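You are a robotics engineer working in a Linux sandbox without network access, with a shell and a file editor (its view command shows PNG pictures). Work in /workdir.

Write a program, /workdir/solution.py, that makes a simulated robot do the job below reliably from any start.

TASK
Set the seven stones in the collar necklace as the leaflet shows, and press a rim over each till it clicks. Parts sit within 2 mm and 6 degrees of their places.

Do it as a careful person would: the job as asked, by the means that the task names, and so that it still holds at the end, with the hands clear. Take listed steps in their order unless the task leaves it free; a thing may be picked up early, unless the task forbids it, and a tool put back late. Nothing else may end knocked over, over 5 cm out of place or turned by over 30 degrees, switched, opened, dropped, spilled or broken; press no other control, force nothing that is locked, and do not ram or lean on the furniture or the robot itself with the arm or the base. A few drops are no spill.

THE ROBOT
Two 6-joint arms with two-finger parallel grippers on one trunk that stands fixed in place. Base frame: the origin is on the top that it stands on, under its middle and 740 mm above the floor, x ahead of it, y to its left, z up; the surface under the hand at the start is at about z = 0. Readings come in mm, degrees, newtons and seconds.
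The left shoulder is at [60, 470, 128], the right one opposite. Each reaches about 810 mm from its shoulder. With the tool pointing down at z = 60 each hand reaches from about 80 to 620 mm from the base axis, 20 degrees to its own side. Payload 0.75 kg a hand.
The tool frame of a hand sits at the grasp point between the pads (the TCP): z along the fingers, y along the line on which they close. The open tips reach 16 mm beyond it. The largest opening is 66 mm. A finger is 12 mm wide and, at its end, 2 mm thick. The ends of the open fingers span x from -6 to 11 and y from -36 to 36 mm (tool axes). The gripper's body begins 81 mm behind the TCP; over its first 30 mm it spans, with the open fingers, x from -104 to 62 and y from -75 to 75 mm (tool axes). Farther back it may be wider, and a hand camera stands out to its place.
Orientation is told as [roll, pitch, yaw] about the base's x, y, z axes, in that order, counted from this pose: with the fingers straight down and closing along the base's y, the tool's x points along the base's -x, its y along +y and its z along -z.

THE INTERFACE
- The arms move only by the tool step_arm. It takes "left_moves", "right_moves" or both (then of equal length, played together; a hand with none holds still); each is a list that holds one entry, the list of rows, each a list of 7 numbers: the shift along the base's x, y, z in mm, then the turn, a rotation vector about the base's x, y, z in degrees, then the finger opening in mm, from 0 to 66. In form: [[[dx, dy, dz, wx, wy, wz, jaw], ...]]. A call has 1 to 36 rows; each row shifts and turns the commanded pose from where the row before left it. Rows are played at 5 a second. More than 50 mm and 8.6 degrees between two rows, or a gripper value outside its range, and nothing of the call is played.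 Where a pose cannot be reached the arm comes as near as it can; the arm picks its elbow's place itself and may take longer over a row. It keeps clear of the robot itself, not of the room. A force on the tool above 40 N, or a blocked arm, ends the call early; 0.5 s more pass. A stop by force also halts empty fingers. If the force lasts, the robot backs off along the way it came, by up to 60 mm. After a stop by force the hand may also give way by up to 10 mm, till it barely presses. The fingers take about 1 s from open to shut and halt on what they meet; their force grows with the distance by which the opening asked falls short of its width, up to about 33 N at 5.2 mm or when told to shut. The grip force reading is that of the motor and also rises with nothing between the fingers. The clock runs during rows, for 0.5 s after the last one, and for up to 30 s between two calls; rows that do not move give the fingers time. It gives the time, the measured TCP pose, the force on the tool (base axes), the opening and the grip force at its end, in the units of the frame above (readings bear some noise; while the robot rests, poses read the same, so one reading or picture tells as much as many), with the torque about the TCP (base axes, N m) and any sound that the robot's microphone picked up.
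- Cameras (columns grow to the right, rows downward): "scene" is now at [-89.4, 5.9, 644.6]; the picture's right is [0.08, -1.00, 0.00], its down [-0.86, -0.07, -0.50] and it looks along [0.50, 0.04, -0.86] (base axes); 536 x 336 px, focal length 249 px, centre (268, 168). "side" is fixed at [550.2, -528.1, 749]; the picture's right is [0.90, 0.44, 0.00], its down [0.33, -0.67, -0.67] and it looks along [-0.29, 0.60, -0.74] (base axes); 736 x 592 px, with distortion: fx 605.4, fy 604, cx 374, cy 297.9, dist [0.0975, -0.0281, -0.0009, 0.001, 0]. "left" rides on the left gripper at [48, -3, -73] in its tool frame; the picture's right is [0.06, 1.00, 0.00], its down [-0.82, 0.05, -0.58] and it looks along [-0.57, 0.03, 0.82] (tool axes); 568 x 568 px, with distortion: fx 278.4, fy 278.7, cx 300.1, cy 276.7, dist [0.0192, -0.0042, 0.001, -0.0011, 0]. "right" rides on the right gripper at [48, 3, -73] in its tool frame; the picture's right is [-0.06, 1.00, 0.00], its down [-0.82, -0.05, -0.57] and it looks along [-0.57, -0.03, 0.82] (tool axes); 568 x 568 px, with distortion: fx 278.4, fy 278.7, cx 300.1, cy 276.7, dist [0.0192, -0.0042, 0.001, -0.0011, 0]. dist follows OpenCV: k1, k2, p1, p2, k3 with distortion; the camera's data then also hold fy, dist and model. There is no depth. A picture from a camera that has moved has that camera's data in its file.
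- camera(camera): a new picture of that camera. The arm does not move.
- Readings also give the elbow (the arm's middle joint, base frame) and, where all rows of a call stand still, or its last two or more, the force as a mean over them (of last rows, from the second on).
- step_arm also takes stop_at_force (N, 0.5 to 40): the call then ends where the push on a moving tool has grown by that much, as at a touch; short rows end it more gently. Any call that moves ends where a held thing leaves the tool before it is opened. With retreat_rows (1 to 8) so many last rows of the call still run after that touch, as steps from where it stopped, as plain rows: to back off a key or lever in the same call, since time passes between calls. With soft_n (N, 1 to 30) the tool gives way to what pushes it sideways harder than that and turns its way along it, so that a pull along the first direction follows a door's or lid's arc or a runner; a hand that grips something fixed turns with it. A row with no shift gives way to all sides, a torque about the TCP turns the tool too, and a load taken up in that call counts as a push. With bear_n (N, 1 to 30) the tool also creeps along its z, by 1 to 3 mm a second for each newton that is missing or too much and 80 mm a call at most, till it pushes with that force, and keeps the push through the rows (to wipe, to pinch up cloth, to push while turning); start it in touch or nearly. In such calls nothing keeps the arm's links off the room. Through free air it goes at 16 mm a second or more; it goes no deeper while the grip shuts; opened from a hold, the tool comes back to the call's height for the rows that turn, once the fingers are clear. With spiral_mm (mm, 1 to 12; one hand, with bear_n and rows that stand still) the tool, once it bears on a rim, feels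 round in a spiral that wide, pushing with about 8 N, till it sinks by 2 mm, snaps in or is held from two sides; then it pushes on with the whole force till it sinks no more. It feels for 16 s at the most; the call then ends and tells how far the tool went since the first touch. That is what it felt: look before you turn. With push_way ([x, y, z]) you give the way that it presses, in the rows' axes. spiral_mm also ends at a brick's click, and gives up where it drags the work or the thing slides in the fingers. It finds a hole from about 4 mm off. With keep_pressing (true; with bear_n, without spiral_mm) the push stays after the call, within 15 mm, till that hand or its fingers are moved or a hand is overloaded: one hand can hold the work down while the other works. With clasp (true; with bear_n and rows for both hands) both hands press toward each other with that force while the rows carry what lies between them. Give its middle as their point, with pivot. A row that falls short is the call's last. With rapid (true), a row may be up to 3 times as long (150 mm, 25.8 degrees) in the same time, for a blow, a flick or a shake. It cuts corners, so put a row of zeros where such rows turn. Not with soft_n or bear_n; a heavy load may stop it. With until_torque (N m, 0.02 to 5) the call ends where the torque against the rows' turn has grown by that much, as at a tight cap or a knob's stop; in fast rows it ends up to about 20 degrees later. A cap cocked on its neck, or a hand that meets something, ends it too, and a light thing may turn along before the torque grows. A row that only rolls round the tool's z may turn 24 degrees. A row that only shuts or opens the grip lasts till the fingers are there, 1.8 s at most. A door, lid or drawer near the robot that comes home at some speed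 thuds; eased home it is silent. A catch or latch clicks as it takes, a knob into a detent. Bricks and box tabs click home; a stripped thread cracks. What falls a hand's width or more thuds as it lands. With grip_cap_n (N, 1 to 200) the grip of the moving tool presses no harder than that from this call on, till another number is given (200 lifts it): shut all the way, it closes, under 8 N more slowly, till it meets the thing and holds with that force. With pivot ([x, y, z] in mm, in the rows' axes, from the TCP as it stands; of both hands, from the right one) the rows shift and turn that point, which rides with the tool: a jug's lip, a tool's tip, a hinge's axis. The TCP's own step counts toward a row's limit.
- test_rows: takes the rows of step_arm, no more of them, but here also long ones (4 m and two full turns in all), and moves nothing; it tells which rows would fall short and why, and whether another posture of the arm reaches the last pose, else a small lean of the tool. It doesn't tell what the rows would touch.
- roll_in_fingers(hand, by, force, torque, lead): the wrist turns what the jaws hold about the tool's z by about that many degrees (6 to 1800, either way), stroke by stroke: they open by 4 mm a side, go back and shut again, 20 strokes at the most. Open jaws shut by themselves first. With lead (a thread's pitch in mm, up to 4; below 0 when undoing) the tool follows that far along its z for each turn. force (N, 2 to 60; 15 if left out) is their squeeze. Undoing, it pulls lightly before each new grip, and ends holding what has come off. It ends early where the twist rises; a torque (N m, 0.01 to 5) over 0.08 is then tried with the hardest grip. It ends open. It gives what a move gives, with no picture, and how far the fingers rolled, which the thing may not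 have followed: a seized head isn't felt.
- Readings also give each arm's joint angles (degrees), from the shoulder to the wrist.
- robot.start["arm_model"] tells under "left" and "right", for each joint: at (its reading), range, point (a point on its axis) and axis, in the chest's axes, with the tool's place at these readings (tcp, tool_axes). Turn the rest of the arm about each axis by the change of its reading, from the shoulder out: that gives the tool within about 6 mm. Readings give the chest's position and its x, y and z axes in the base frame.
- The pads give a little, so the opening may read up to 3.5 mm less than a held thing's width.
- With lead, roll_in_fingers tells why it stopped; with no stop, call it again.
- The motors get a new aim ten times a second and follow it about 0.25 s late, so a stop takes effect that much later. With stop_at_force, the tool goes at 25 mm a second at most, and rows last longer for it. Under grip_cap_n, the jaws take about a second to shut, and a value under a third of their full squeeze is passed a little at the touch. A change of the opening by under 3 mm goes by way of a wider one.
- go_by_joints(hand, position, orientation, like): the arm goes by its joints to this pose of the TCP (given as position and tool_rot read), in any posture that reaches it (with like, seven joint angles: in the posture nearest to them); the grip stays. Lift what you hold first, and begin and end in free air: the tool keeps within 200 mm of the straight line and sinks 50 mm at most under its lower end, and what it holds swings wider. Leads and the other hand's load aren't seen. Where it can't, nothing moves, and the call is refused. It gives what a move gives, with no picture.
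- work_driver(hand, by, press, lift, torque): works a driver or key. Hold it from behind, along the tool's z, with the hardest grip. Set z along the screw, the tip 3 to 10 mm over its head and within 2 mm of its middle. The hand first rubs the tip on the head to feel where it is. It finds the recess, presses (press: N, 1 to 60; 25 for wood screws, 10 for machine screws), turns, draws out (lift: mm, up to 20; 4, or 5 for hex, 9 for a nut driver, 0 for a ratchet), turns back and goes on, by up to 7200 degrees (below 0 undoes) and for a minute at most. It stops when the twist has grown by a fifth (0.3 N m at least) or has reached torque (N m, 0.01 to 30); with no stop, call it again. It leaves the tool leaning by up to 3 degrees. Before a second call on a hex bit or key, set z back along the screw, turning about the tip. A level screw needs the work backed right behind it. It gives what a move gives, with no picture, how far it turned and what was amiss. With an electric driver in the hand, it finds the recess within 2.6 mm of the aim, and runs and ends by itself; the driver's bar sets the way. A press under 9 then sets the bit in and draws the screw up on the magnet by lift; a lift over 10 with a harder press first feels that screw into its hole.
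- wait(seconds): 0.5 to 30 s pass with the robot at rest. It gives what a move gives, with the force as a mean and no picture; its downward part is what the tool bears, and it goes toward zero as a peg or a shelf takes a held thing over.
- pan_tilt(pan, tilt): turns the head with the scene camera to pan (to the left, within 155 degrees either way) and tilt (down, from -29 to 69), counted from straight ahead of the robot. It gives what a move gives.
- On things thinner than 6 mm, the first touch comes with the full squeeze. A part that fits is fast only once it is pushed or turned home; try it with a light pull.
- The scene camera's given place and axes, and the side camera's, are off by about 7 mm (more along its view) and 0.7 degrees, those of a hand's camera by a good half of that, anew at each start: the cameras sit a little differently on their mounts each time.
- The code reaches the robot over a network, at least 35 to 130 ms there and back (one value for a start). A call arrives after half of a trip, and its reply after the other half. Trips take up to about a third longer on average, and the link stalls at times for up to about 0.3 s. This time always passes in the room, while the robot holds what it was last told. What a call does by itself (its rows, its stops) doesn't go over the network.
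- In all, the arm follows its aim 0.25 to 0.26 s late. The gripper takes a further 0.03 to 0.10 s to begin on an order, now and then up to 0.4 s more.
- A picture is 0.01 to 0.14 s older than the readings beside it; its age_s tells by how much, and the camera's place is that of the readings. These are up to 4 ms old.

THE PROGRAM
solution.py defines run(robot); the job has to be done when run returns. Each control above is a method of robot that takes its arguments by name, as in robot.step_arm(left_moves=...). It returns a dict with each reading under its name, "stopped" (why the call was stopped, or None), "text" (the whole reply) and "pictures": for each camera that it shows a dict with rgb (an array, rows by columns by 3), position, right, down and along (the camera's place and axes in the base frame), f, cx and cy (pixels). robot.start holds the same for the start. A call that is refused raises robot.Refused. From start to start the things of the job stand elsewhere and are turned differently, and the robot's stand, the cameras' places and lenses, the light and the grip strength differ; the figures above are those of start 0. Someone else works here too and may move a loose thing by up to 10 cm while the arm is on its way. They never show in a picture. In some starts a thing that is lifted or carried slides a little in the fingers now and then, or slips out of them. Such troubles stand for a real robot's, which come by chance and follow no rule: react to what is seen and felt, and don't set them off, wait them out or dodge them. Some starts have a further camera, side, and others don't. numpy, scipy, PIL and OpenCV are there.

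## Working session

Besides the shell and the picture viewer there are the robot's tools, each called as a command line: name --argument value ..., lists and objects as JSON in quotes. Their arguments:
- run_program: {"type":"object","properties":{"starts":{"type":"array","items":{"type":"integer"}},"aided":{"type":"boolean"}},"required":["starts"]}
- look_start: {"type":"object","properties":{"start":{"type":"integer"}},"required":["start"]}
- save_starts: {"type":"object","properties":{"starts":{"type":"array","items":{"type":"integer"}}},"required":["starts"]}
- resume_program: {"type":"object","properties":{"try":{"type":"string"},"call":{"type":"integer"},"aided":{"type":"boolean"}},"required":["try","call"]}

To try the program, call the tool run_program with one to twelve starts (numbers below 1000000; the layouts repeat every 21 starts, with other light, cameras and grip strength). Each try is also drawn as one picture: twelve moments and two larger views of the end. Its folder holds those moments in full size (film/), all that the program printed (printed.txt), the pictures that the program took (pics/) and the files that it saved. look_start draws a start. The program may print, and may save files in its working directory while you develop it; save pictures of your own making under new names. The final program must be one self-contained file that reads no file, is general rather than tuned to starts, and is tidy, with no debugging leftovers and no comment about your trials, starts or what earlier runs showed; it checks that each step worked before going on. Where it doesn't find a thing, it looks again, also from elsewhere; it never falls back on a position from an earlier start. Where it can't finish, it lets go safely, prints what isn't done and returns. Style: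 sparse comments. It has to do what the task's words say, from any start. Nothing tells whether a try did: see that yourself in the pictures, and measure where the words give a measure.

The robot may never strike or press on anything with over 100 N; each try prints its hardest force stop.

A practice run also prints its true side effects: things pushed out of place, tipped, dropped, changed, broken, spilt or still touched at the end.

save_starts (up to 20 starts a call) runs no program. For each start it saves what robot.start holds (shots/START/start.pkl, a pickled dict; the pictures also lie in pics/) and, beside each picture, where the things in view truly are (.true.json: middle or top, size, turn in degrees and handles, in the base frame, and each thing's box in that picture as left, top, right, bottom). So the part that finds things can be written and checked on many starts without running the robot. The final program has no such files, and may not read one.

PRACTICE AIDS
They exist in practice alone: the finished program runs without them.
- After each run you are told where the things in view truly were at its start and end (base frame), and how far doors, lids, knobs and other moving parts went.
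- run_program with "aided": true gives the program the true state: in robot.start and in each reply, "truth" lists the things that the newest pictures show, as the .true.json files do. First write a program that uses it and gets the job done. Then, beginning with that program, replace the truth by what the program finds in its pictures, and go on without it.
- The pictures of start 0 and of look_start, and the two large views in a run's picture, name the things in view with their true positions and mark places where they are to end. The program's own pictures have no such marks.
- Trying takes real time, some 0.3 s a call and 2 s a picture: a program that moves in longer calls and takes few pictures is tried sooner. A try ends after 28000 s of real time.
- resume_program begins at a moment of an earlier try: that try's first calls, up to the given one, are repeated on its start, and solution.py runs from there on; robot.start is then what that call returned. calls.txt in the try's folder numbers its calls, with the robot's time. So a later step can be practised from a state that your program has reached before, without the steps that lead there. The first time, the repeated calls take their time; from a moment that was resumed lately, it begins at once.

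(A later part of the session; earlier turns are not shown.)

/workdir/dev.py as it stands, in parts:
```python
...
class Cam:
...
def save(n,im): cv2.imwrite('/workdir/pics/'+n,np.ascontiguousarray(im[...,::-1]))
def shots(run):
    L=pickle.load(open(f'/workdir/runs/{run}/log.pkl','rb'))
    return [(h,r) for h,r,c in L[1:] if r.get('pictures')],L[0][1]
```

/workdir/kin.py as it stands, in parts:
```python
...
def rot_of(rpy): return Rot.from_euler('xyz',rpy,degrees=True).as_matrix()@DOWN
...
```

```bash
cd /workdir && ls -la && cat kin.py dev.py && cat P.json
```

```text
total 84528
drwxr-xr-x  6 agent agent     4096 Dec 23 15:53 .
drwxr-xr-x 22 root  root      4096 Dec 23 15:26 ..
-rw-r--r--  1 agent agent 79507404 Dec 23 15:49 D.pkl
-rw-r--r--  1 agent agent      690 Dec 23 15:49 P.json
-rw-r--r--  1 agent agent      758 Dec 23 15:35 a1.py
-rw-r--r--  1 agent agent      499 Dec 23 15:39 a2.py
-rw-r--r--  1 agent agent     1091 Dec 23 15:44 a3.py
-rw-r--r--  1 agent agent     1306 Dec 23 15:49 a4.py
-rw-r--r--  1 agent agent      861 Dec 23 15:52 a5.py
-rw-r--r--  1 agent agent     1559 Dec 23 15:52 a6.py
-rw-r--r--  1 agent agent     1407 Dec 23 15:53 a7.py
-rw-r--r--  1 agent agent     7063 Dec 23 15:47 ba.py
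-rw-r--r--  1 agent agent     1631 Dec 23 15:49 ba2.py
-rw-r--r--  1 agent agent  6946596 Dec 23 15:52 cams13.pkl
-rw-r--r--  1 agent agent     1599 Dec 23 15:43 dev.py
-rw-r--r--  1 agent agent     1383 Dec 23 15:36 e2.py
-rw-r--r--  1 agent agent     1620 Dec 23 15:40 e3.py
-rw-r--r--  1 agent agent     1780 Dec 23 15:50 e4.py
-rw-r--r--  1 agent agent     1300 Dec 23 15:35 kin.py
-rw-r--r--  1 agent agent      721 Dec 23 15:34 mont.py
drwxr-xr-x  2 agent agent     4096 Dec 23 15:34 pics
drwxr-xr-x 10 agent agent     4096 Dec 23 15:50 runs
drwxr-xr-x 22 agent agent     4096 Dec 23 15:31 shots
-rw-r--r--  1 agent agent     3080 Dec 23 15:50 solution.py
drwxr-xr-x  3 agent agent     4096 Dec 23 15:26 start0
-rw-r--r--  1 agent agent      671 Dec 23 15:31 tab.py
import numpy as np
from scipy.spatial.transform import Rotation as Rot
DOWN=np.diag([-1.,1,-1])
def rot_of(rpy): return Rot.from_euler('xyz',rpy,degrees=True).as_matrix()@DOWN
def expm(v): return Rot.from_rotvec(v).as_matrix()
def logm(R): return Rot.from_matrix(R).as_rotvec()
IDX=[0,1,3,4,5,6]
class Kin:
    def __init__(s,start,h):
        m=start['arm_model'][h]
        s.q0=np.radians(m['at'])[IDX]
        c=np.array(start['chest position'])
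        s.pts=np.array(m['point'])[IDX]+c
        s.ax=np.array(m['axis'])[IDX]; s.ax/=np.linalg.norm(s.ax,axis=1)[:,None]
        s.p0=np.array(m['tcp'])+c
        s.R0=Rot.from_matrix(np.array(m['tool_axes']).T).as_matrix()
    def fk(s,q,jac=False):
        R=np.eye(3);t=np.zeros(3);A=[];P=[]
        for a,p,d in zip(s.ax,s.pts,q-s.q0):
            A.append(R@a);P.append(R@p+t)
            E=expm(a*d); t=R@(p-E@p)+t; R=R@E
        p=R@s.p0+t; R=R@s.R0
        if not jac: return p,R
        A=np.array(A);P=np.array(P)
        return p,R,np.vstack([np.cross(A,p-P).T,A.T])
    def ik(s,p,R,q):
        q=q.copy()
        for i in range(30):
            pp,RR,J=s.fk(q,True)
            e=np.r_[p-pp,logm(R@RR.T)]
            d=np.linalg.solve(J,e); q+=d*min(1,.3/max(abs(d).max(),1e-9))
            if abs(d).max()<1e-7:break
        return q
import numpy as np,cv2,pickle
from kin import *
np.set_printoptions(precision=2,suppress=True,linewidth=200)
class Cam:
    def __init__(s,p):
        s.rgb=p['rgb']; s.f=np.array([p['f'],p.get('fy',p['f'])]); s.c=np.array([p['cx'],p['cy']])
        s.dist=np.array(p.get('dist',np.zeros(5)),float)
        s.R=Rot.from_matrix(np.array([p['right'],p['down'],p['along']]).T).as_matrix(); s.p=np.array(p['position'],float)
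    def pix(s,X):
        z=np.maximum(X[...,2:],1e-3); u=X[...,:2]/z
        x,y=u[...,0],u[...,1]; r=x*x+y*y; k1,k2,p1,p2,k3=s.dist
        rr=np.minimum(r,3); g=1+rr*(k1+rr*(k2+rr*k3))
        return np.stack([x*g+2*p1*x*y+p2*(r+2*x*x),y*g+p1*(r+2*y*y)+2*p2*x*y],-1)*s.f+s.c
    def proj(s,X): return s.pix((np.asarray(X,float)-s.p)@s.R)
    def ray(s,uv):
        uv=np.asarray(uv,float); t=(uv-s.c)/s.f; u=t.copy()
        for i in range(8):
            u=u+t-(s.pix(np.concatenate([u,np.ones_like(u[...,:1])],-1))-s.c)/s.f
        return np.concatenate([u,np.ones_like(u[...,:1])],-1)@s.R.T
    def onz(s,uv,z):
        d=s.ray(uv); return s.p+d*((z-s.p[2])/d[...,2:])
def rect(cam,x0,x1,y0,y1,z,res):
    xs=np.arange(x1,x0,-res); ys=np.arange(y1,y0,-res)
    X=np.stack([*np.meshgrid(xs,ys,indexing='ij'),np.full((len(xs),len(ys)),z)],-1)
    uv=cam.proj(X).astype(np.float32)
    return cv2.remap(cam.rgb,uv[...,0],uv[...,1],cv2.INTER_CUBIC)
def save(n,im): cv2.imwrite('/workdir/pics/'+n,np.ascontiguousarray(im[...,::-1]))
def shots(run):
    L=pickle.load(open(f'/workdir/runs/{run}/log.pkl','rb'))
    return [(h,r) for h,r,c in L[1:] if r.get('pictures')],L[0][1]
{"mxn": -101, "mxf": 181, "my": 296, "mz": 8.0, "rw": 6.2468870724718295, "ry0": 120.26983900029367, "ry1": 291.7091081137385, "rz": 16.408917621715936, "bx": 95.07380850531575, "by": 107.56772328703822, "bz": 32.59076973301626, "br": 3.5587726711616785, "oy": 0, "ox": 0, "c0x": -74, "c1x": -65.94246968515189, "c1y": 36.345170509700154, "c2x": -47.198493509662846, "c2y": 62.38219590705673, "c3x": -22.292419927571174, "c3y": 78.86716639712067, "fl": 1.1422542107050133, "fz": 40.35977750394487, "fl2": 2.7175483623168035, "fz2": 36.9171946378129, "wi": 0.27482437117426695, "wz": 37.8237627367575, "wi2": 0.40083595045270576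, "wt": 40.06634975766309, "wr": 84.0, "wx": -1.0, "wiz": 35.0}
```

```bash
cd /workdir && cat ba.py && cat e4.py && cat mont.py
```

```text
from dev import *
from scipy.ndimage import gaussian_filter1d
import copy,json
P=dict(mxn=-102.,mxf=182.,my=297.,mz=8.,rw=6.5,ry0=122.,ry1=297.,rz=16.,bx=95.,by=107.5,bz=32.,br=2.,oy=0.,ox=0.,
 c0x=-74.,c1x=-66.,c1y=38.,c2x=-46.5,c2y=65.,c3x=-19.,c3y=82.5,fl=3.,fz=37.5,fl2=3.,fz2=37.,wi=.3,wz=37.8,wi2=.3,wt=40.5,wr=84.,wx=-1.,wiz=35.)
try: P.update(json.load(open('P.json')))
except: pass
RS=[10,10,12.5,15,12.5,10,10]
def cups(P):
    return np.array([[P['c3x'],P['c3y']],[P['c2x'],P['c2y']],[P['c1x'],P['c1y']],[P['c0x'],0],[P['c1x'],-P['c1y']],[P['c2x'],-P['c2y']],[P['c3x'],-P['c3y']]])+[P['ox'],P['oy']]
def feats(P,eye):
    F=[]
    def line(a,b,out,kind,n,name):
        s=(np.arange(n)+.5)[:,None]/n; a=np.array(a,float);b=np.array(b,float)
        F.append((a+s*(b-a),np.tile((b-a)/np.linalg.norm(b-a),(n,1)),np.tile(out,(n,1)),[kind]*n,[name]*n))
    def box(x0,x1,y0,y1,z0,z1,r,kind,step,name,sg=1,nx=None,ny=None):
        for ax,v,s,lo,hi,n in((0,x0,-1,y0,y1,ny),(0,x1,1,y0,y1,ny),(1,y0,-1,x0,x1,nx),(1,y1,1,x0,x1,nx)):
            d=s*(eye[ax]-v); z=z0 if d>0 else z1
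            if r:
                a=np.arctan2(abs(d),eye[2]-z); v=v-s*r*(1-np.cos(a)); z=z+(1 if d>0 else -1)*r*(1-np.sin(a))
            o=np.zeros(3);o[ax]=s*sg
            A=[0,0,z];B=[0,0,z];A[ax]=B[ax]=v;A[1-ax]=lo+2;B[1-ax]=hi-2
            line(A,B,o,kind,n,name+('b' if d>0 and z0!=z1 else 't'))
    box(P['mxn'],P['mxf'],-P['my'],P['my'],P['mz'],P['mz'],0,'mat',5,'mat',-1,60,120)
    for x in(-35,55):
        box(x-P['rw'],x+P['rw'],P['ry0'],P['ry1'],8,P['rz'],0,'mat',4,'rail',1,3,40)
        box(x-P['rw'],x+P['rw'],-P['ry1'],-P['ry0'],8,P['rz'],0,'mat',4,'rail',1,3,40)
    box(P['ox']-P['bx'],P['ox']+P['bx'],P['oy']-P['by'],P['oy']+P['by'],8,P['bz'],P['br'],'mat',4,'block',1,45,50)
    a=np.arange(40)*np.pi/20; o=np.c_[np.cos(a),np.sin(a),0*a]; t=np.c_[-np.sin(a),np.cos(a),0*a]
    C=cups(P)
    for i,(c,r) in enumerate(zip(C,RS)):
        v=eye[:2]-c; near=o[:,:2]@v>r
        X=np.r_[c,0]+o*(r+np.where(near,P['fl2'],P['fl']))[:,None]; X[:,2]=np.where(near,P['fz2'],P['fz'])
        rad=np.array([P['wx'],0])-c; rad/=np.linalg.norm(rad)
        k=abs(o[:,:2]@rad)>(12/(r+3))*.85
        F.append((X[k],t[k],o[k],['flange']*k.sum(),['flange_n' if x else 'flange_f' for x in near[k]])) if False else F.append((X,t,o,['flange' if x else 'none' for x in k],['flange_n' if x else 'flange_f' for x in near]))
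        X=np.r_[c,0]+o*(r+np.where(near,P['wi2'],P['wi']))[:,None]; X[:,2]=np.where(near,P['wt'],P['wz'])
        F.append((X,t,o,['floor']*40,['floor_n' if x else 'floor_f' for x in near]))
    return [np.concatenate([f[i] for f in F]) for i in range(5)]
def hidden(X,eye,P,cyl):
    H=np.zeros(len(X),bool)
    def at(z): return X[:,:2]+(eye[:2]-X[:,:2])*((z-X[:,2])/(eye[2]-X[:,2]))[:,None]
    for z in (12,20,P['bz']):
        q=at(z); H|=(X[:,2]<z-1)&(abs(q[:,0])<P['bx']-.5)&(abs(q[:,1])<P['by']-.5)&(z>X[:,2]+2.5)
    for c,r,z0,z1 in cyl:
        for z in np.linspace(z0,z1,3):
            H|=(X[:,2]<z+1)&(np.linalg.norm(at(z)-c,axis=1)<r+1.5)
    return H
def sig(x): return 1/(1+np.exp(-np.clip(x,-30,30)))
def edges(img,uv,n,kind,L):
    t=np.arange(-L-3,L+3.01,.5)
    tg=np.c_[-n[:,1],n[:,0]]
    pr=0
    for s in(-1.2,0,1.2):
        q=(uv[:,None]+n[:,None]*t[:,None]+s*tg[:,None]).astype(np.float32)
        pr=pr+cv2.remap(img,q[...,0],q[...,1],cv2.INTER_LINEAR,borderMode=cv2.BORDER_REPLICATE)/3
    g=gaussian_filter1d(pr,1.4,axis=1,order=1)*2
    sm=gaussian_filter1d(pr,1.,axis=1)
    a=sm[:,2:-10]; b=sm[:,10:-2]; g=g[:,6:-6]; t=t[6:-6]
    m=np.linalg.norm(g,axis=2); rel=m/(np.linalg.norm(a+b,axis=2)/2+25)
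    green=lambda c:(c[...,1]-c[...,0])/(c[...,1]+c[...,0]+6)
    gold=lambda c:np.log((c[...,1]+6)/(c[...,2]+6))
    v=np.zeros_like(m)
    k=kind=='mat'; v[k]=sig((green(b[k])-.03)/.015)*sig((-green(a[k])-.04)/.015)
    k=kind=='flange'; v[k]=np.maximum(sig((gold(a[k])-gold(b[k])-.12)/.05),sig((a[k].min(2)-200)/10)*sig((a[k].sum(2)-b[k].sum(2)-60)/15))
    k=kind=='floor'; v[k]=sig((green(a[k])-green(b[k])-.012)/.008)*sig((gold(b[k])-.5)/.1+4*sig((a[k].min(2)-200)/10))
    s=v*rel/(rel+.03)
    pk=np.zeros_like(m,bool); pk[:,1:-1]=(m[:,1:-1]>m[:,:-2])&(m[:,1:-1]>=m[:,2:])
    off=np.zeros_like(m); off[:,1:-1]=.25*(m[:,2:]-m[:,:-2])/np.maximum(2*m[:,1:-1]-m[:,2:]-m[:,:-2],1e-6)
    s=s*pk*(rel>.015); i=np.argsort(-s,axis=1)[:,:4]; r=np.arange(len(s))[:,None]
    return (t+off)[r,i],s[r,i]
def moved(cam,d):
    c=copy.copy(cam); c.R=expm(d[3:]/100)@cam.R; piv=cam.p+cam.R[:,2]*100
    c.p=piv+expm(d[3:]/100)@(cam.p-piv)+d[:3]; return c
def prep(cam,P,cyl):
    X,T,O,kind,name=feats(P,cam.p)
    uv=cam.proj(X); t=cam.proj(X+T*.1)-uv; n=np.c_[t[:,1],-t[:,0]]; n/=np.linalg.norm(n,axis=1)[:,None]+1e-9
    n*=np.sign(((cam.proj(X+O*.1)-uv)*n).sum(1))[:,None]
    z=((X-cam.p)@cam.R)[:,2]
    ok=(z>30)&(uv>6).all(1)&(uv<np.array(cam.rgb.shape[1::-1])-7).all(1)&(kind!='none')&~hidden(X,cam.p,P,cyl)
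    return np.where(ok)[0],X[ok],uv[ok],n[ok],kind[ok],name[ok]
def track(cam,P,cyl,sched=((30,14),(30,9),(16,5),(10,3),(6,1.5),(4,.8),(3,.6))):
    img=cam.rgb.astype(np.float32); c0=cam
    for L,sg in sched:
        idx,X,uv,n,kind,name=prep(cam,P,cyl)
        t,s=edges(img,uv,n,kind,L)
        J=np.stack([((moved(cam,e*.01).proj(X)-uv)*n).sum(1)*100 for e in np.eye(6)],1)
        d=np.zeros(6)
        for it in range(8):
            r=t-(J@d)[:,None]; w=s*np.exp(-.5*(r/sg)**2); w/=w.sum(1,keepdims=True)+.15
            W=w.sum(1)/sg**2; tt=(w*t).sum(1)/(w.sum(1)+1e-9)
            d=np.linalg.solve(J.T@(J*W[:,None])+np.eye(6)*.02,J.T@(W*tt))
        cam=moved(cam,d)
    j=w.argmax(1); ar=np.arange(len(j)); ok=w.sum(1)>.4
    return cam,dict(idx=idx[ok],uv=(uv+n*t[ar,j][:,None])[ok],n=n[ok],name=name[ok],all=uv,res=r[ar,j][ok])
def draw(cam,obs,P,cyl,s=2):
    im=cv2.resize(cam.rgb,None,fx=s,fy=s,interpolation=cv2.INTER_CUBIC)
    for u in prep(cam,P,cyl)[2]: cv2.circle(im,tuple(np.int32((u+.5)*s*8-4)),8,(255,0,255),-1,cv2.LINE_AA,3)
    for u in obs['uv']: cv2.circle(im,tuple(np.int32((u+.5)*s*8-4)),8,(0,255,255),-1,cv2.LINE_AA,3)
    return im[::-1,::-1]
def load(run):
    S,st=shots(run); T=st['truth']
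    B=np.array([t['centre'] for t in T if 'block' in t['name']][0]);B[2]=0
    cyl=[(np.array(t['centre'][:2])-B[:2],t['size'][0]/2,*t['foot_top_z']) for t in T if 'rim' in t['name'] or 'cabo' in t['name']]
    out=[]
    for h,r in S:
        c=Cam(r['pictures'][h]); c.p=c.p-B; out.append((h,r,c,cyl))
    return out
if __name__=='__main__':
    ims=[];D=[]
    for run in('005_start0','005_start6','005_start15'):
      for i,(h,r,c,cyl) in enumerate(load(run)):
        c2,o=track(c,P,cyl)
        print(run,i,h,len(o['all']),len(o['idx']),'%.2f'%o['res'].std(),c2.p-c.p,np.degrees(logm(c2.R@c.R.T)))
        D.append((run,h,r,c,c2,cyl,o))
        if run=='005_start0' and i in(1,4,7,18): ims.append(draw(c2,o,P,cyl))
    pickle.dump(D,open('D.pkl','wb'))
    save('a.png',cv2.resize(np.vstack([np.hstack(ims[:2]),np.hstack(ims[2:])]),(1800,1800),interpolation=cv2.INTER_AREA))
import pickle
LOG=[]
def run(robot):
    st=robot.start
    cmd={h:(np.array(st[h+'_position'],float),rot_of(st[h+'_tool_rot'])) for h in ('left','right')}
    LOG.append(('start',st,None))
    B=np.array([t['centre'] for t in st['truth'] if 'block' in t['name']][0]); B[2]=0
    def go(h,p,yaw,jaw=40.,pic=True,tilt=0,also=None):
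        p=B+p; R=expm([0,0,np.radians(yaw)])@expm([0,np.radians(tilt),0])@DOWN
        w=np.degrees(logm(R@cmd[h][1].T))
        n=max(2,int(np.linalg.norm(p-cmd[h][0])/30)+1,int(np.linalg.norm(w)/6)+1)
        d=(p-cmd[h][0])/n
        r=robot.step_arm(**{h+'_moves':[[[*map(float,d),*map(float,w/n),jaw]]*n+[[0,0,0,0,0,0,jaw]]*5]})
        cmd[h]=(p,R)
        if pic: r['pictures']=robot.camera(camera=h)['pictures']
        if also: r['pictures'].update(robot.camera(camera=also)['pictures'])
        print(h,p,yaw,r[h+'_position'],r[h+'_tool_rot'],r['stopped'])
        LOG.append((h,r,dict(cmd)))
    go('right',[0,-300,220],0,66.,False)
    h='left'
    go(h,[-60,220,160],0,66.)
    go(h,[-110,220,100],0,66.,tilt=-45)
    go(h,[-115,235,55],0,66.,tilt=-45)
    go(h,[-60,185,65],0,66.,tilt=-50)
    go(h,[-35,205,65],0,66.,tilt=-45)
    go(h,[35,262,65],0,66.,tilt=-48)
    go(h,[35,220,150],0,66.)
    go(h,[-10,60,100],0,66.)
    h='right'
    go(h,[-10,-190,150],90,66.,tilt=-20)
    go(h,[-10,-110,100],90,66.,tilt=-45)
    go(h,[-10,-50,85],90,66.,tilt=-48,also='left')
    go('left',[-10,60,100],0,30.,also='right')
    go('left',[-10,60,100],-90,66.,also='right')
    go('left',[-10,60,100],-90,30.,also='right')
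    go('left',[-10,60,100],-90,10.,also='right')
    go('left',[-10,60,100],-90,0.,also='right')
    go(h,[-10,-130,100],90,66.,tilt=-45)
    go(h,[-35,-170,65],90,66.,tilt=-45)
    pickle.dump(LOG,open('log.pkl','wb'))
import sys
from PIL import Image, ImageDraw
def mont(files,out,cols=3,size=None,rot=True,crop=None):
    ims=[]
    for f in files:
        m=Image.open(f).convert('RGB')
        if crop: m=m.crop(crop)
        if rot and ('left' in f or 'right' in f): m=m.rotate(180)
        if size: m=m.resize((size,int(size*m.height/m.width)),Image.LANCZOS)
        ImageDraw.Draw(m).text((3,3),f.split('/')[-1],fill=(255,255,0))
        ims.append(m)
    w=max(m.width for m in ims);h=max(m.height for m in ims)
    W=Image.new('RGB',(cols*w,((len(ims)+cols-1)//cols)*h))
    for i,m in enumerate(ims): W.paste(m,((i%cols)*w,(i//cols)*h))
    W.save(out)
if __name__=='__main__':
    mont(sys.argv[3:],sys.argv[1],int(sys.argv[2]))
```

View /workdir/start0/pics/000_side.png

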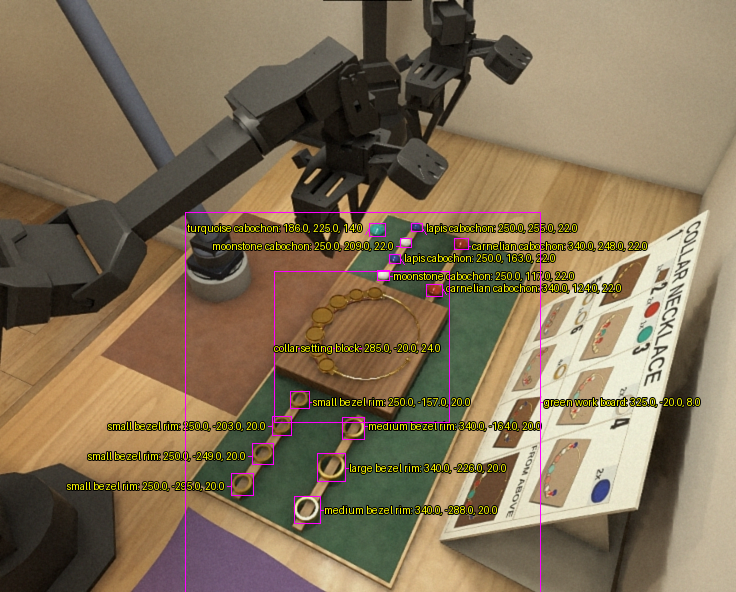

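View /workdir/start0/pics/000_scene.png

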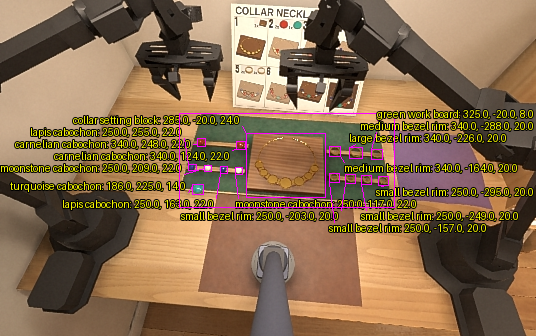

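```bash
cd /workdir && ls runs/006_start13 runs/006_start13/pics runs/005_start0/pics && python mont.py pics/m.png 3 runs/005_start0/pics/*00[2-7]_left.png; cat shots/0/pics/000_scene.true.json | head -60
```

```text
runs/005_start0/pics:
000_left.json
000_left.png
000_right.json
000_right.png
000_scene.json
000_scene.png
000_side.json
000_side.png
003_left.json
003_left.png
006_left.json
006_left.png
008_left.json
008_left.png
010_left.json
010_left.png
013_left.json
013_left.png
015_left.json
015_left.png
017_left.json
017_left.png
020_left.json
020_left.png
022_left.json
022_left.png
024_left.json
024_left.png
027_left.json
027_left.png
029_left.json
029_left.png
032_left.json
032_left.png
036_right.json
036_right.png
038_right.json
038_right.png
040_right.json
040_right.png
043_right.json
043_right.png
045_right.json
045_right.png
047_right.json
047_right.png
050_right.json
050_right.png
052_right.json
052_right.png
054_right.json
054_right.png
057_right.json
057_right.png
059_right.json
059_right.png
062_right.json
062_right.png
064_right.json
064_right.png

runs/006_start13:
calls.txt
film
film.png
log.pkl
pics
printed.txt
solution.py

runs/006_start13/pics:
000_left.json
000_left.png
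000_right.json
000_right.png
000_scene.json
000_scene.png
000_side.json
000_side.png
004_left.json
004_left.png
006_left.json
006_left.png
009_left.json
009_left.png
011_left.json
011_left.png
013_left.json
013_left.png
016_left.json
016_left.png
018_left.json
018_left.png
021_left.json
021_left.png
023_right.json
023_right.png
026_right.json
026_right.png
028_right.json
028_right.png
029_left.json
029_left.png
031_left.json
031_left.png
032_right.json
032_right.png
035_left.json
035_left.png
036_right.json
036_right.png
039_left.json
039_left.png
040_right.json
040_right.png
042_left.json
042_left.png
043_right.json
043_right.png
045_left.json
045_left.png
046_right.json
046_right.png
049_right.json
049_right.png
051_right.json
051_right.png
{"time_s": 0.0, "things": [{"name": "turquoise cabochon", "centre": [186.0, 225.0, 14.0], "size": [30.0, 30.0, 12.0], "yaw": -118.0, "tilt": 0, "foot_top_z": [8.0, 20.0], "box": [192, 184, 203, 194]}, {"name": "carnelian cabochon", "centre": [340.0, 248.0, 22.0], "size": [25.0, 25.0, 12.0], "yaw": 127.0, "tilt": 0, "foot_top_z": [16.0, 28.0], "box": [197, 138, 205, 146]}, {"name": "carnelian cabochon", "centre": [340.0, 124.0, 22.0], "size": [25.0, 25.0, 12.0], "yaw": 164.0, "tilt": 0, "foot_top_z": [16.0, 28.0], "box": [236, 141, 245, 149]}, {"name": "moonstone cabochon", "centre": [250.0, 209.0, 22.0], "size": [20.0, 20.0, 11.0], "yaw": -159.0, "tilt": 0, "foot_top_z": [16.0, 27.0], "box": [204, 165, 211, 171]}, {"name": "moonstone cabochon", "centre": [250.0, 117.0, 22.0], "size": [20.0, 20.0, 11.0], "yaw": -122.0, "tilt": 0, "foot_top_z": [16.0, 27.0], "box": [235, 167, 242, 174]}, {"name": "lapis cabochon", "centre": [250.0, 163.0, 22.0], "size": [20.0, 20.0, 11.0], "yaw": -85.0, "tilt": 0, "foot_top_z": [16.0, 27.0], "box": [220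, 166, 227, 173]}, {"name": "lapis cabochon", "centre": [250.0, 255.0, 22.0], "size": [20.0, 20.0, 11.0], "yaw": -48.0, "tilt": 0, "foot_top_z": [16.0, 27.0], "box": [188, 164, 196, 170]}, {"name": "large bezel rim", "centre": [340.0, -226.0, 20.0], "size": [36.0, 36.0, 8.0], "yaw": 90.0, "tilt": 0, "foot_top_z": [16.0, 24.0], "box": [349, 147, 362, 158]}, {"name": "medium bezel rim", "centre": [340.0, -164.0, 20.0], "size": [31.0, 31.0, 8.0], "yaw": 90.0, "tilt": 0, "foot_top_z": [16.0, 24.0], "box": [329, 146, 340, 156]}, {"name": "medium bezel rim", "centre": [340.0, -288.0, 20.0], "size": [31.0, 31.0, 8.0], "yaw": 90.0, "tilt": 0, "foot_top_z": [16.0, 24.0], "box": [371, 149, 382, 159]}, {"name": "small bezel rim", "centre": [250.0, -295.0, 20.0], "size": [26.0, 26.0, 8.0], "yaw": 90.0, "tilt": 0, "foot_top_z": [16.0, 24.0], "box": [378, 176, 388, 185]}, {"name": "small bezel rim", "centre": [250.0, -249.0, 20.0], "size": [26.0, 26.0, 8.0], "yaw": 90.0, "tilt": 0, "foot_top_z": [16.0, 24.0], "box": [361, 175, 371, 184]}, {"name": "small bezel rim", "centre": [250.0, -203.0, 20.0], "size": [26.0, 26.0, 8.0], "yaw": 90.0, "tilt": 0, "foot_top_z": [16.0, 24.0], "box": [345, 174, 355, 183]}, {"name": "small bezel rim", "centre": [250.0, -157.0, 20.0], "size": [26.0, 26.0, 8.0], "yaw": 90.0, "tilt": 0, "foot_top_z": [16.0, 24.0], "box": [329, 173, 339, 182]}, {"name": "collar setting block", "centre": [285.0, -20.0, 24.0], "size": [215.0, 190.0, 32.0], "yaw": -90.0, "tilt": 0, "foot_top_z": [8.0, 41.0], "box": [246, 133, 325, 197]}, {"name": "green work board", "centre": [325.0, -20.0, 8.0], "size": [600.0, 290.0, 16.0], "yaw": -90.0, "tilt": 0, "foot_top_z": [0.0, 16.0], "box": [179, 113, 394, 207]}]}
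```

```bash
cd /workdir && python mont.py pics/m.png 3 runs/005_start0/pics/{006,010,020,024,040,050}_*t.png; python mont.py pics/m2.png 3 runs/006_start13/pics/{028_right,032_right,035_left,036_right,039_left,040_right,045_left,046_right,051_right}.png
```

```text
(no output)
```

View /workdir/pics/m.png

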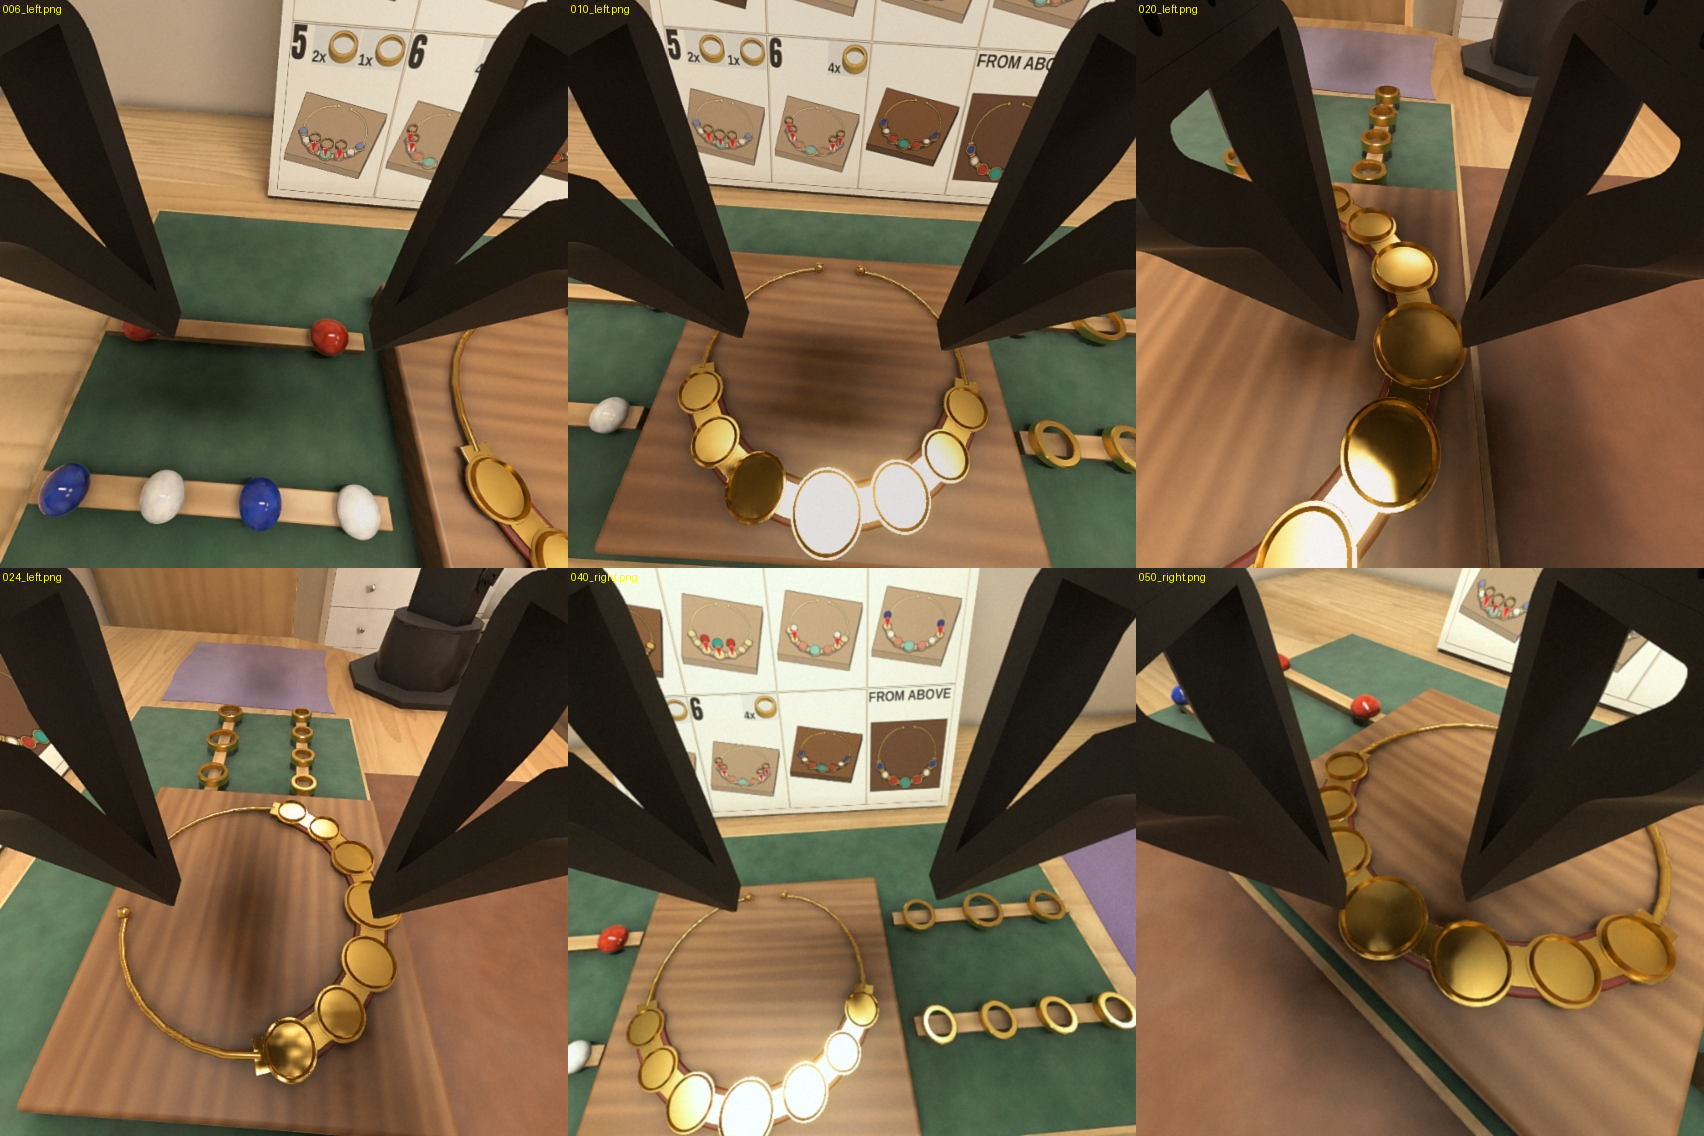

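View /workdir/pics/m2.png

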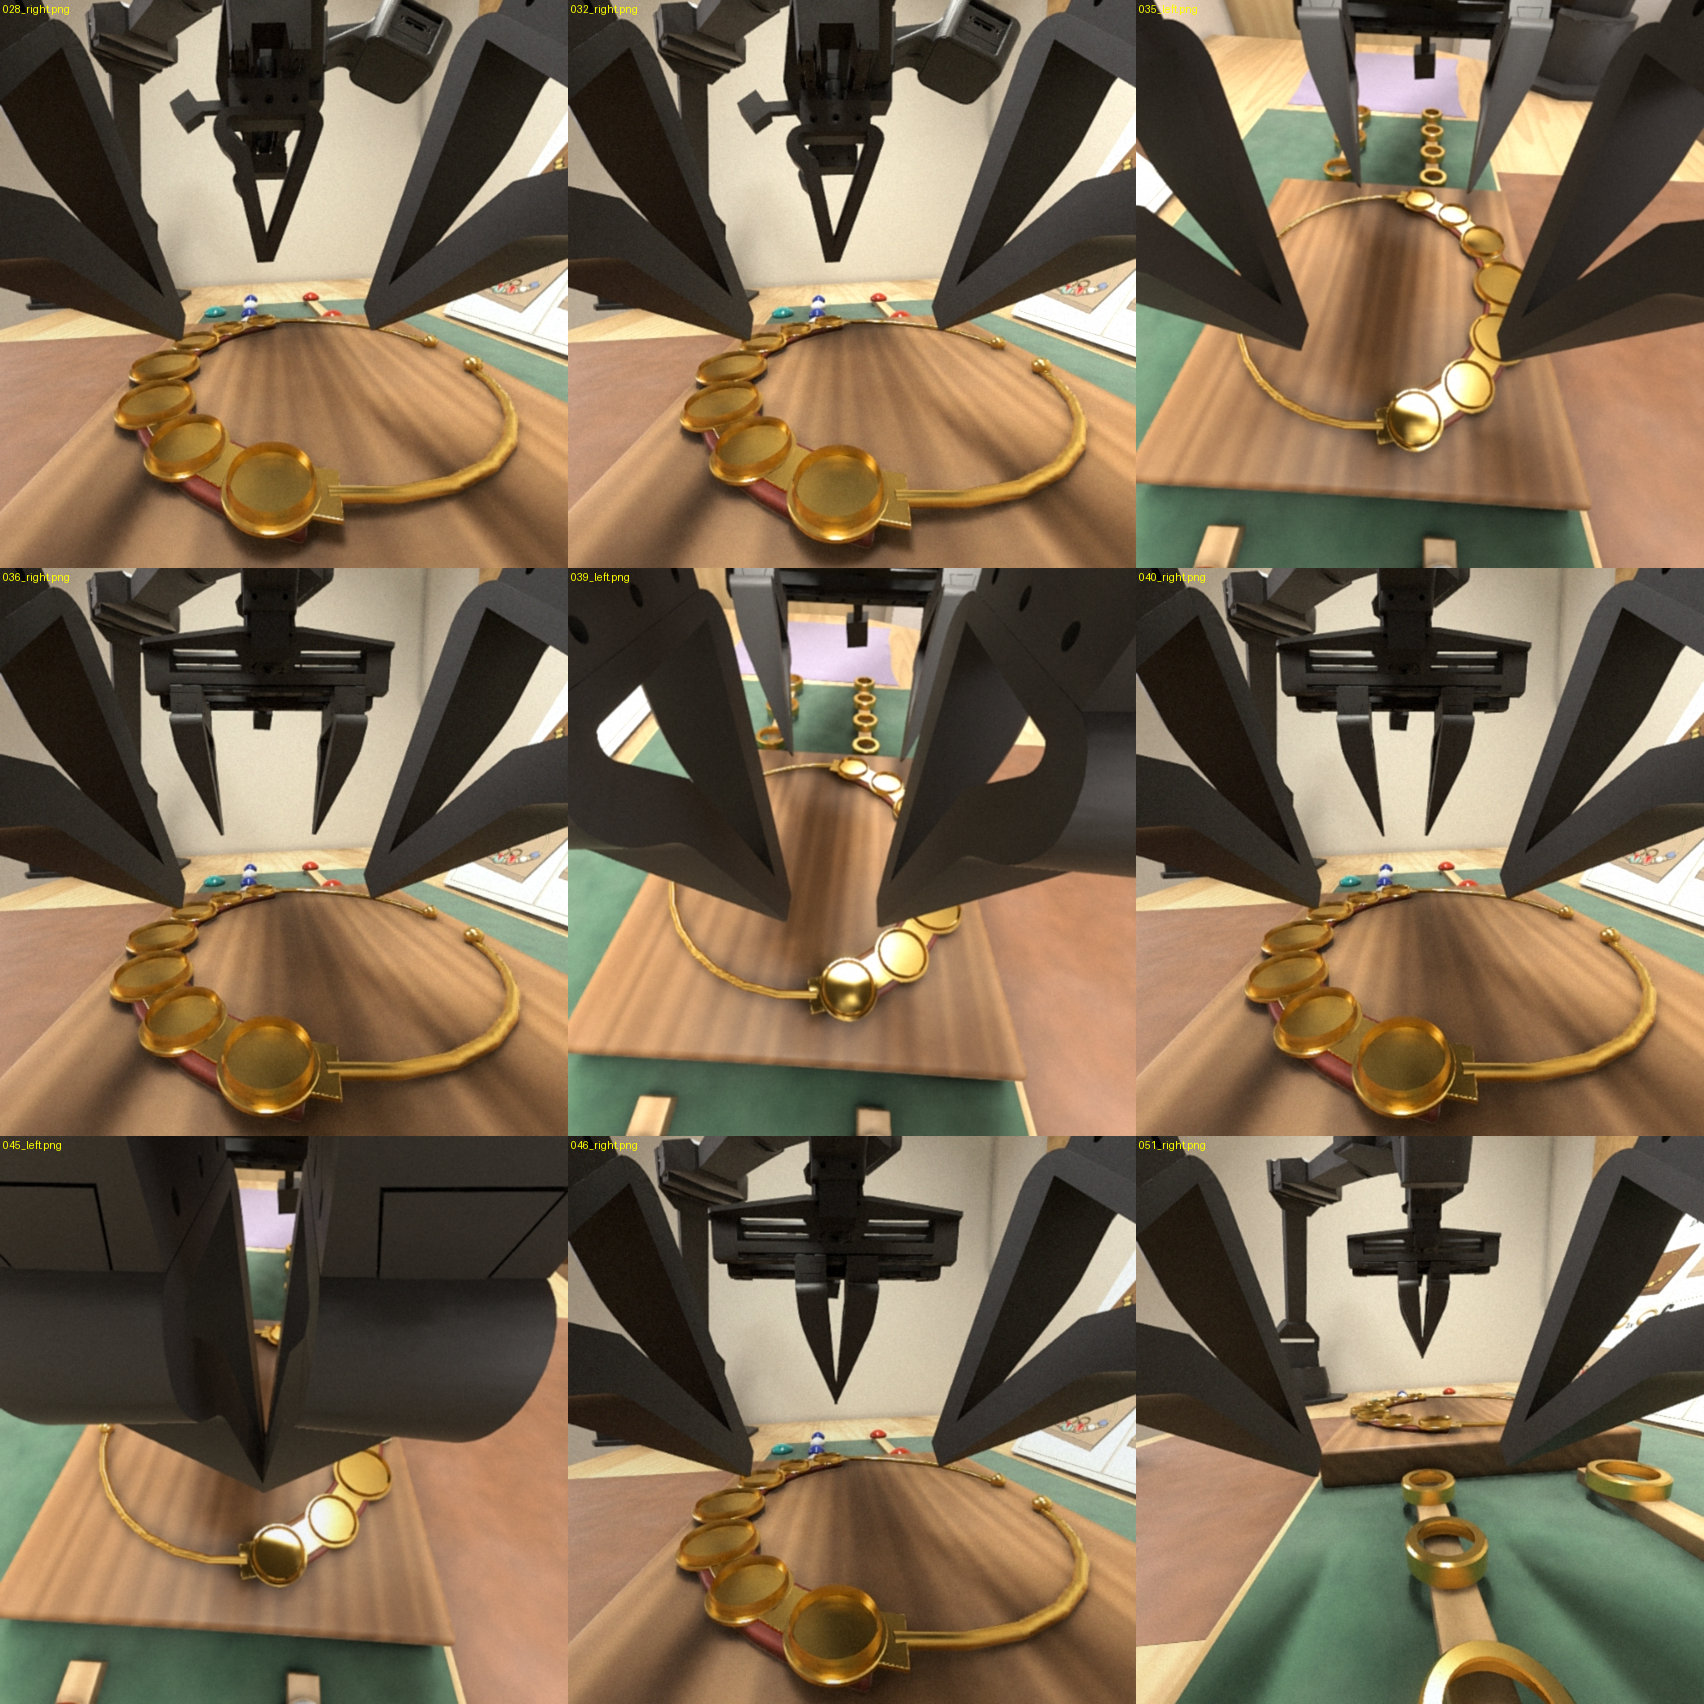

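```bash
cd /workdir && cat > f1.py <<'E'
from dev import *
S,st=shots('006_start13')
ims=[]
for h,r in S:
    if 'left' in r['pictures'] and h=='left':
        print(r['left_opening'], r['left_position'])
for i,(h,r) in enumerate(S):
    if 'left' in r['pictures'] and h=='left' and i in (7,12,13,14,15):
        im=r['pictures']['left']['rgb'][::-1,::-1][260:390,130:410]
        im=(255*(im/255.)**.5).astype(np.uint8)
        ims.append(cv2.resize(im,None,fx=3.2,fy=3.2,interpolation=cv2.INTER_CUBIC))
        c=Cam(r['pictures']['left']); R=rot_of(r['left_tool_rot'])
        print(i,r['left_opening'],R.T@(c.p-r['left_position']),(R.T@c.R).T.round(3).tolist())
ims.append(ims[0]*0)
save('a.png',np.vstack([np.hstack(ims[i:i+2]) for i in (0,2,4)]))
E
python f1.py
```

```text
65.9 [275.7, 250.4, 157.3]
65.9 [224.0, 250.0, 104.1]
65.9 [219.7, 264.5, 62.1]
65.9 [271.0, 217.8, 66.6]
65.9 [296.0, 235.8, 60.8]
65.9 [367.1, 294.7, 60.3]
65.9 [366.7, 250.4, 151.0]
65.9 [321.7, 93.4, 102.1]
30.0 [322.1, 92.0, 102.5]
65.9 [322.2, 91.0, 98.6]
30.0 [322.8, 90.6, 98.0]
10.1 [321.9, 91.2, 98.0]
0.0 [322.1, 91.1, 97.7]
7 65.9 [ 47.27  -3.48 -72.58] [[0.06, 0.998, -0.0], [-0.816, 0.049, -0.576], [-0.575, 0.035, 0.817]]
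12 65.9 [ 47.47  -2.26 -72.45] [[0.059, 0.998, -0.001], [-0.817, 0.048, -0.574], [-0.573, 0.035, 0.819]]
13 30.0 [ 47.25  -2.34 -72.44] [[0.06, 0.998, -0.001], [-0.816, 0.048, -0.575], [-0.574, 0.035, 0.818]]
14 10.1 [ 47.4   -2.11 -72.27] [[0.06, 0.998, -0.001], [-0.817, 0.048, -0.575], [-0.574, 0.035, 0.818]]
15 0.0 [ 47.5   -2.03 -72.27] [[0.058, 0.998, -0.002], [-0.817, 0.047, -0.575], [-0.574, 0.035, 0.818]]
```

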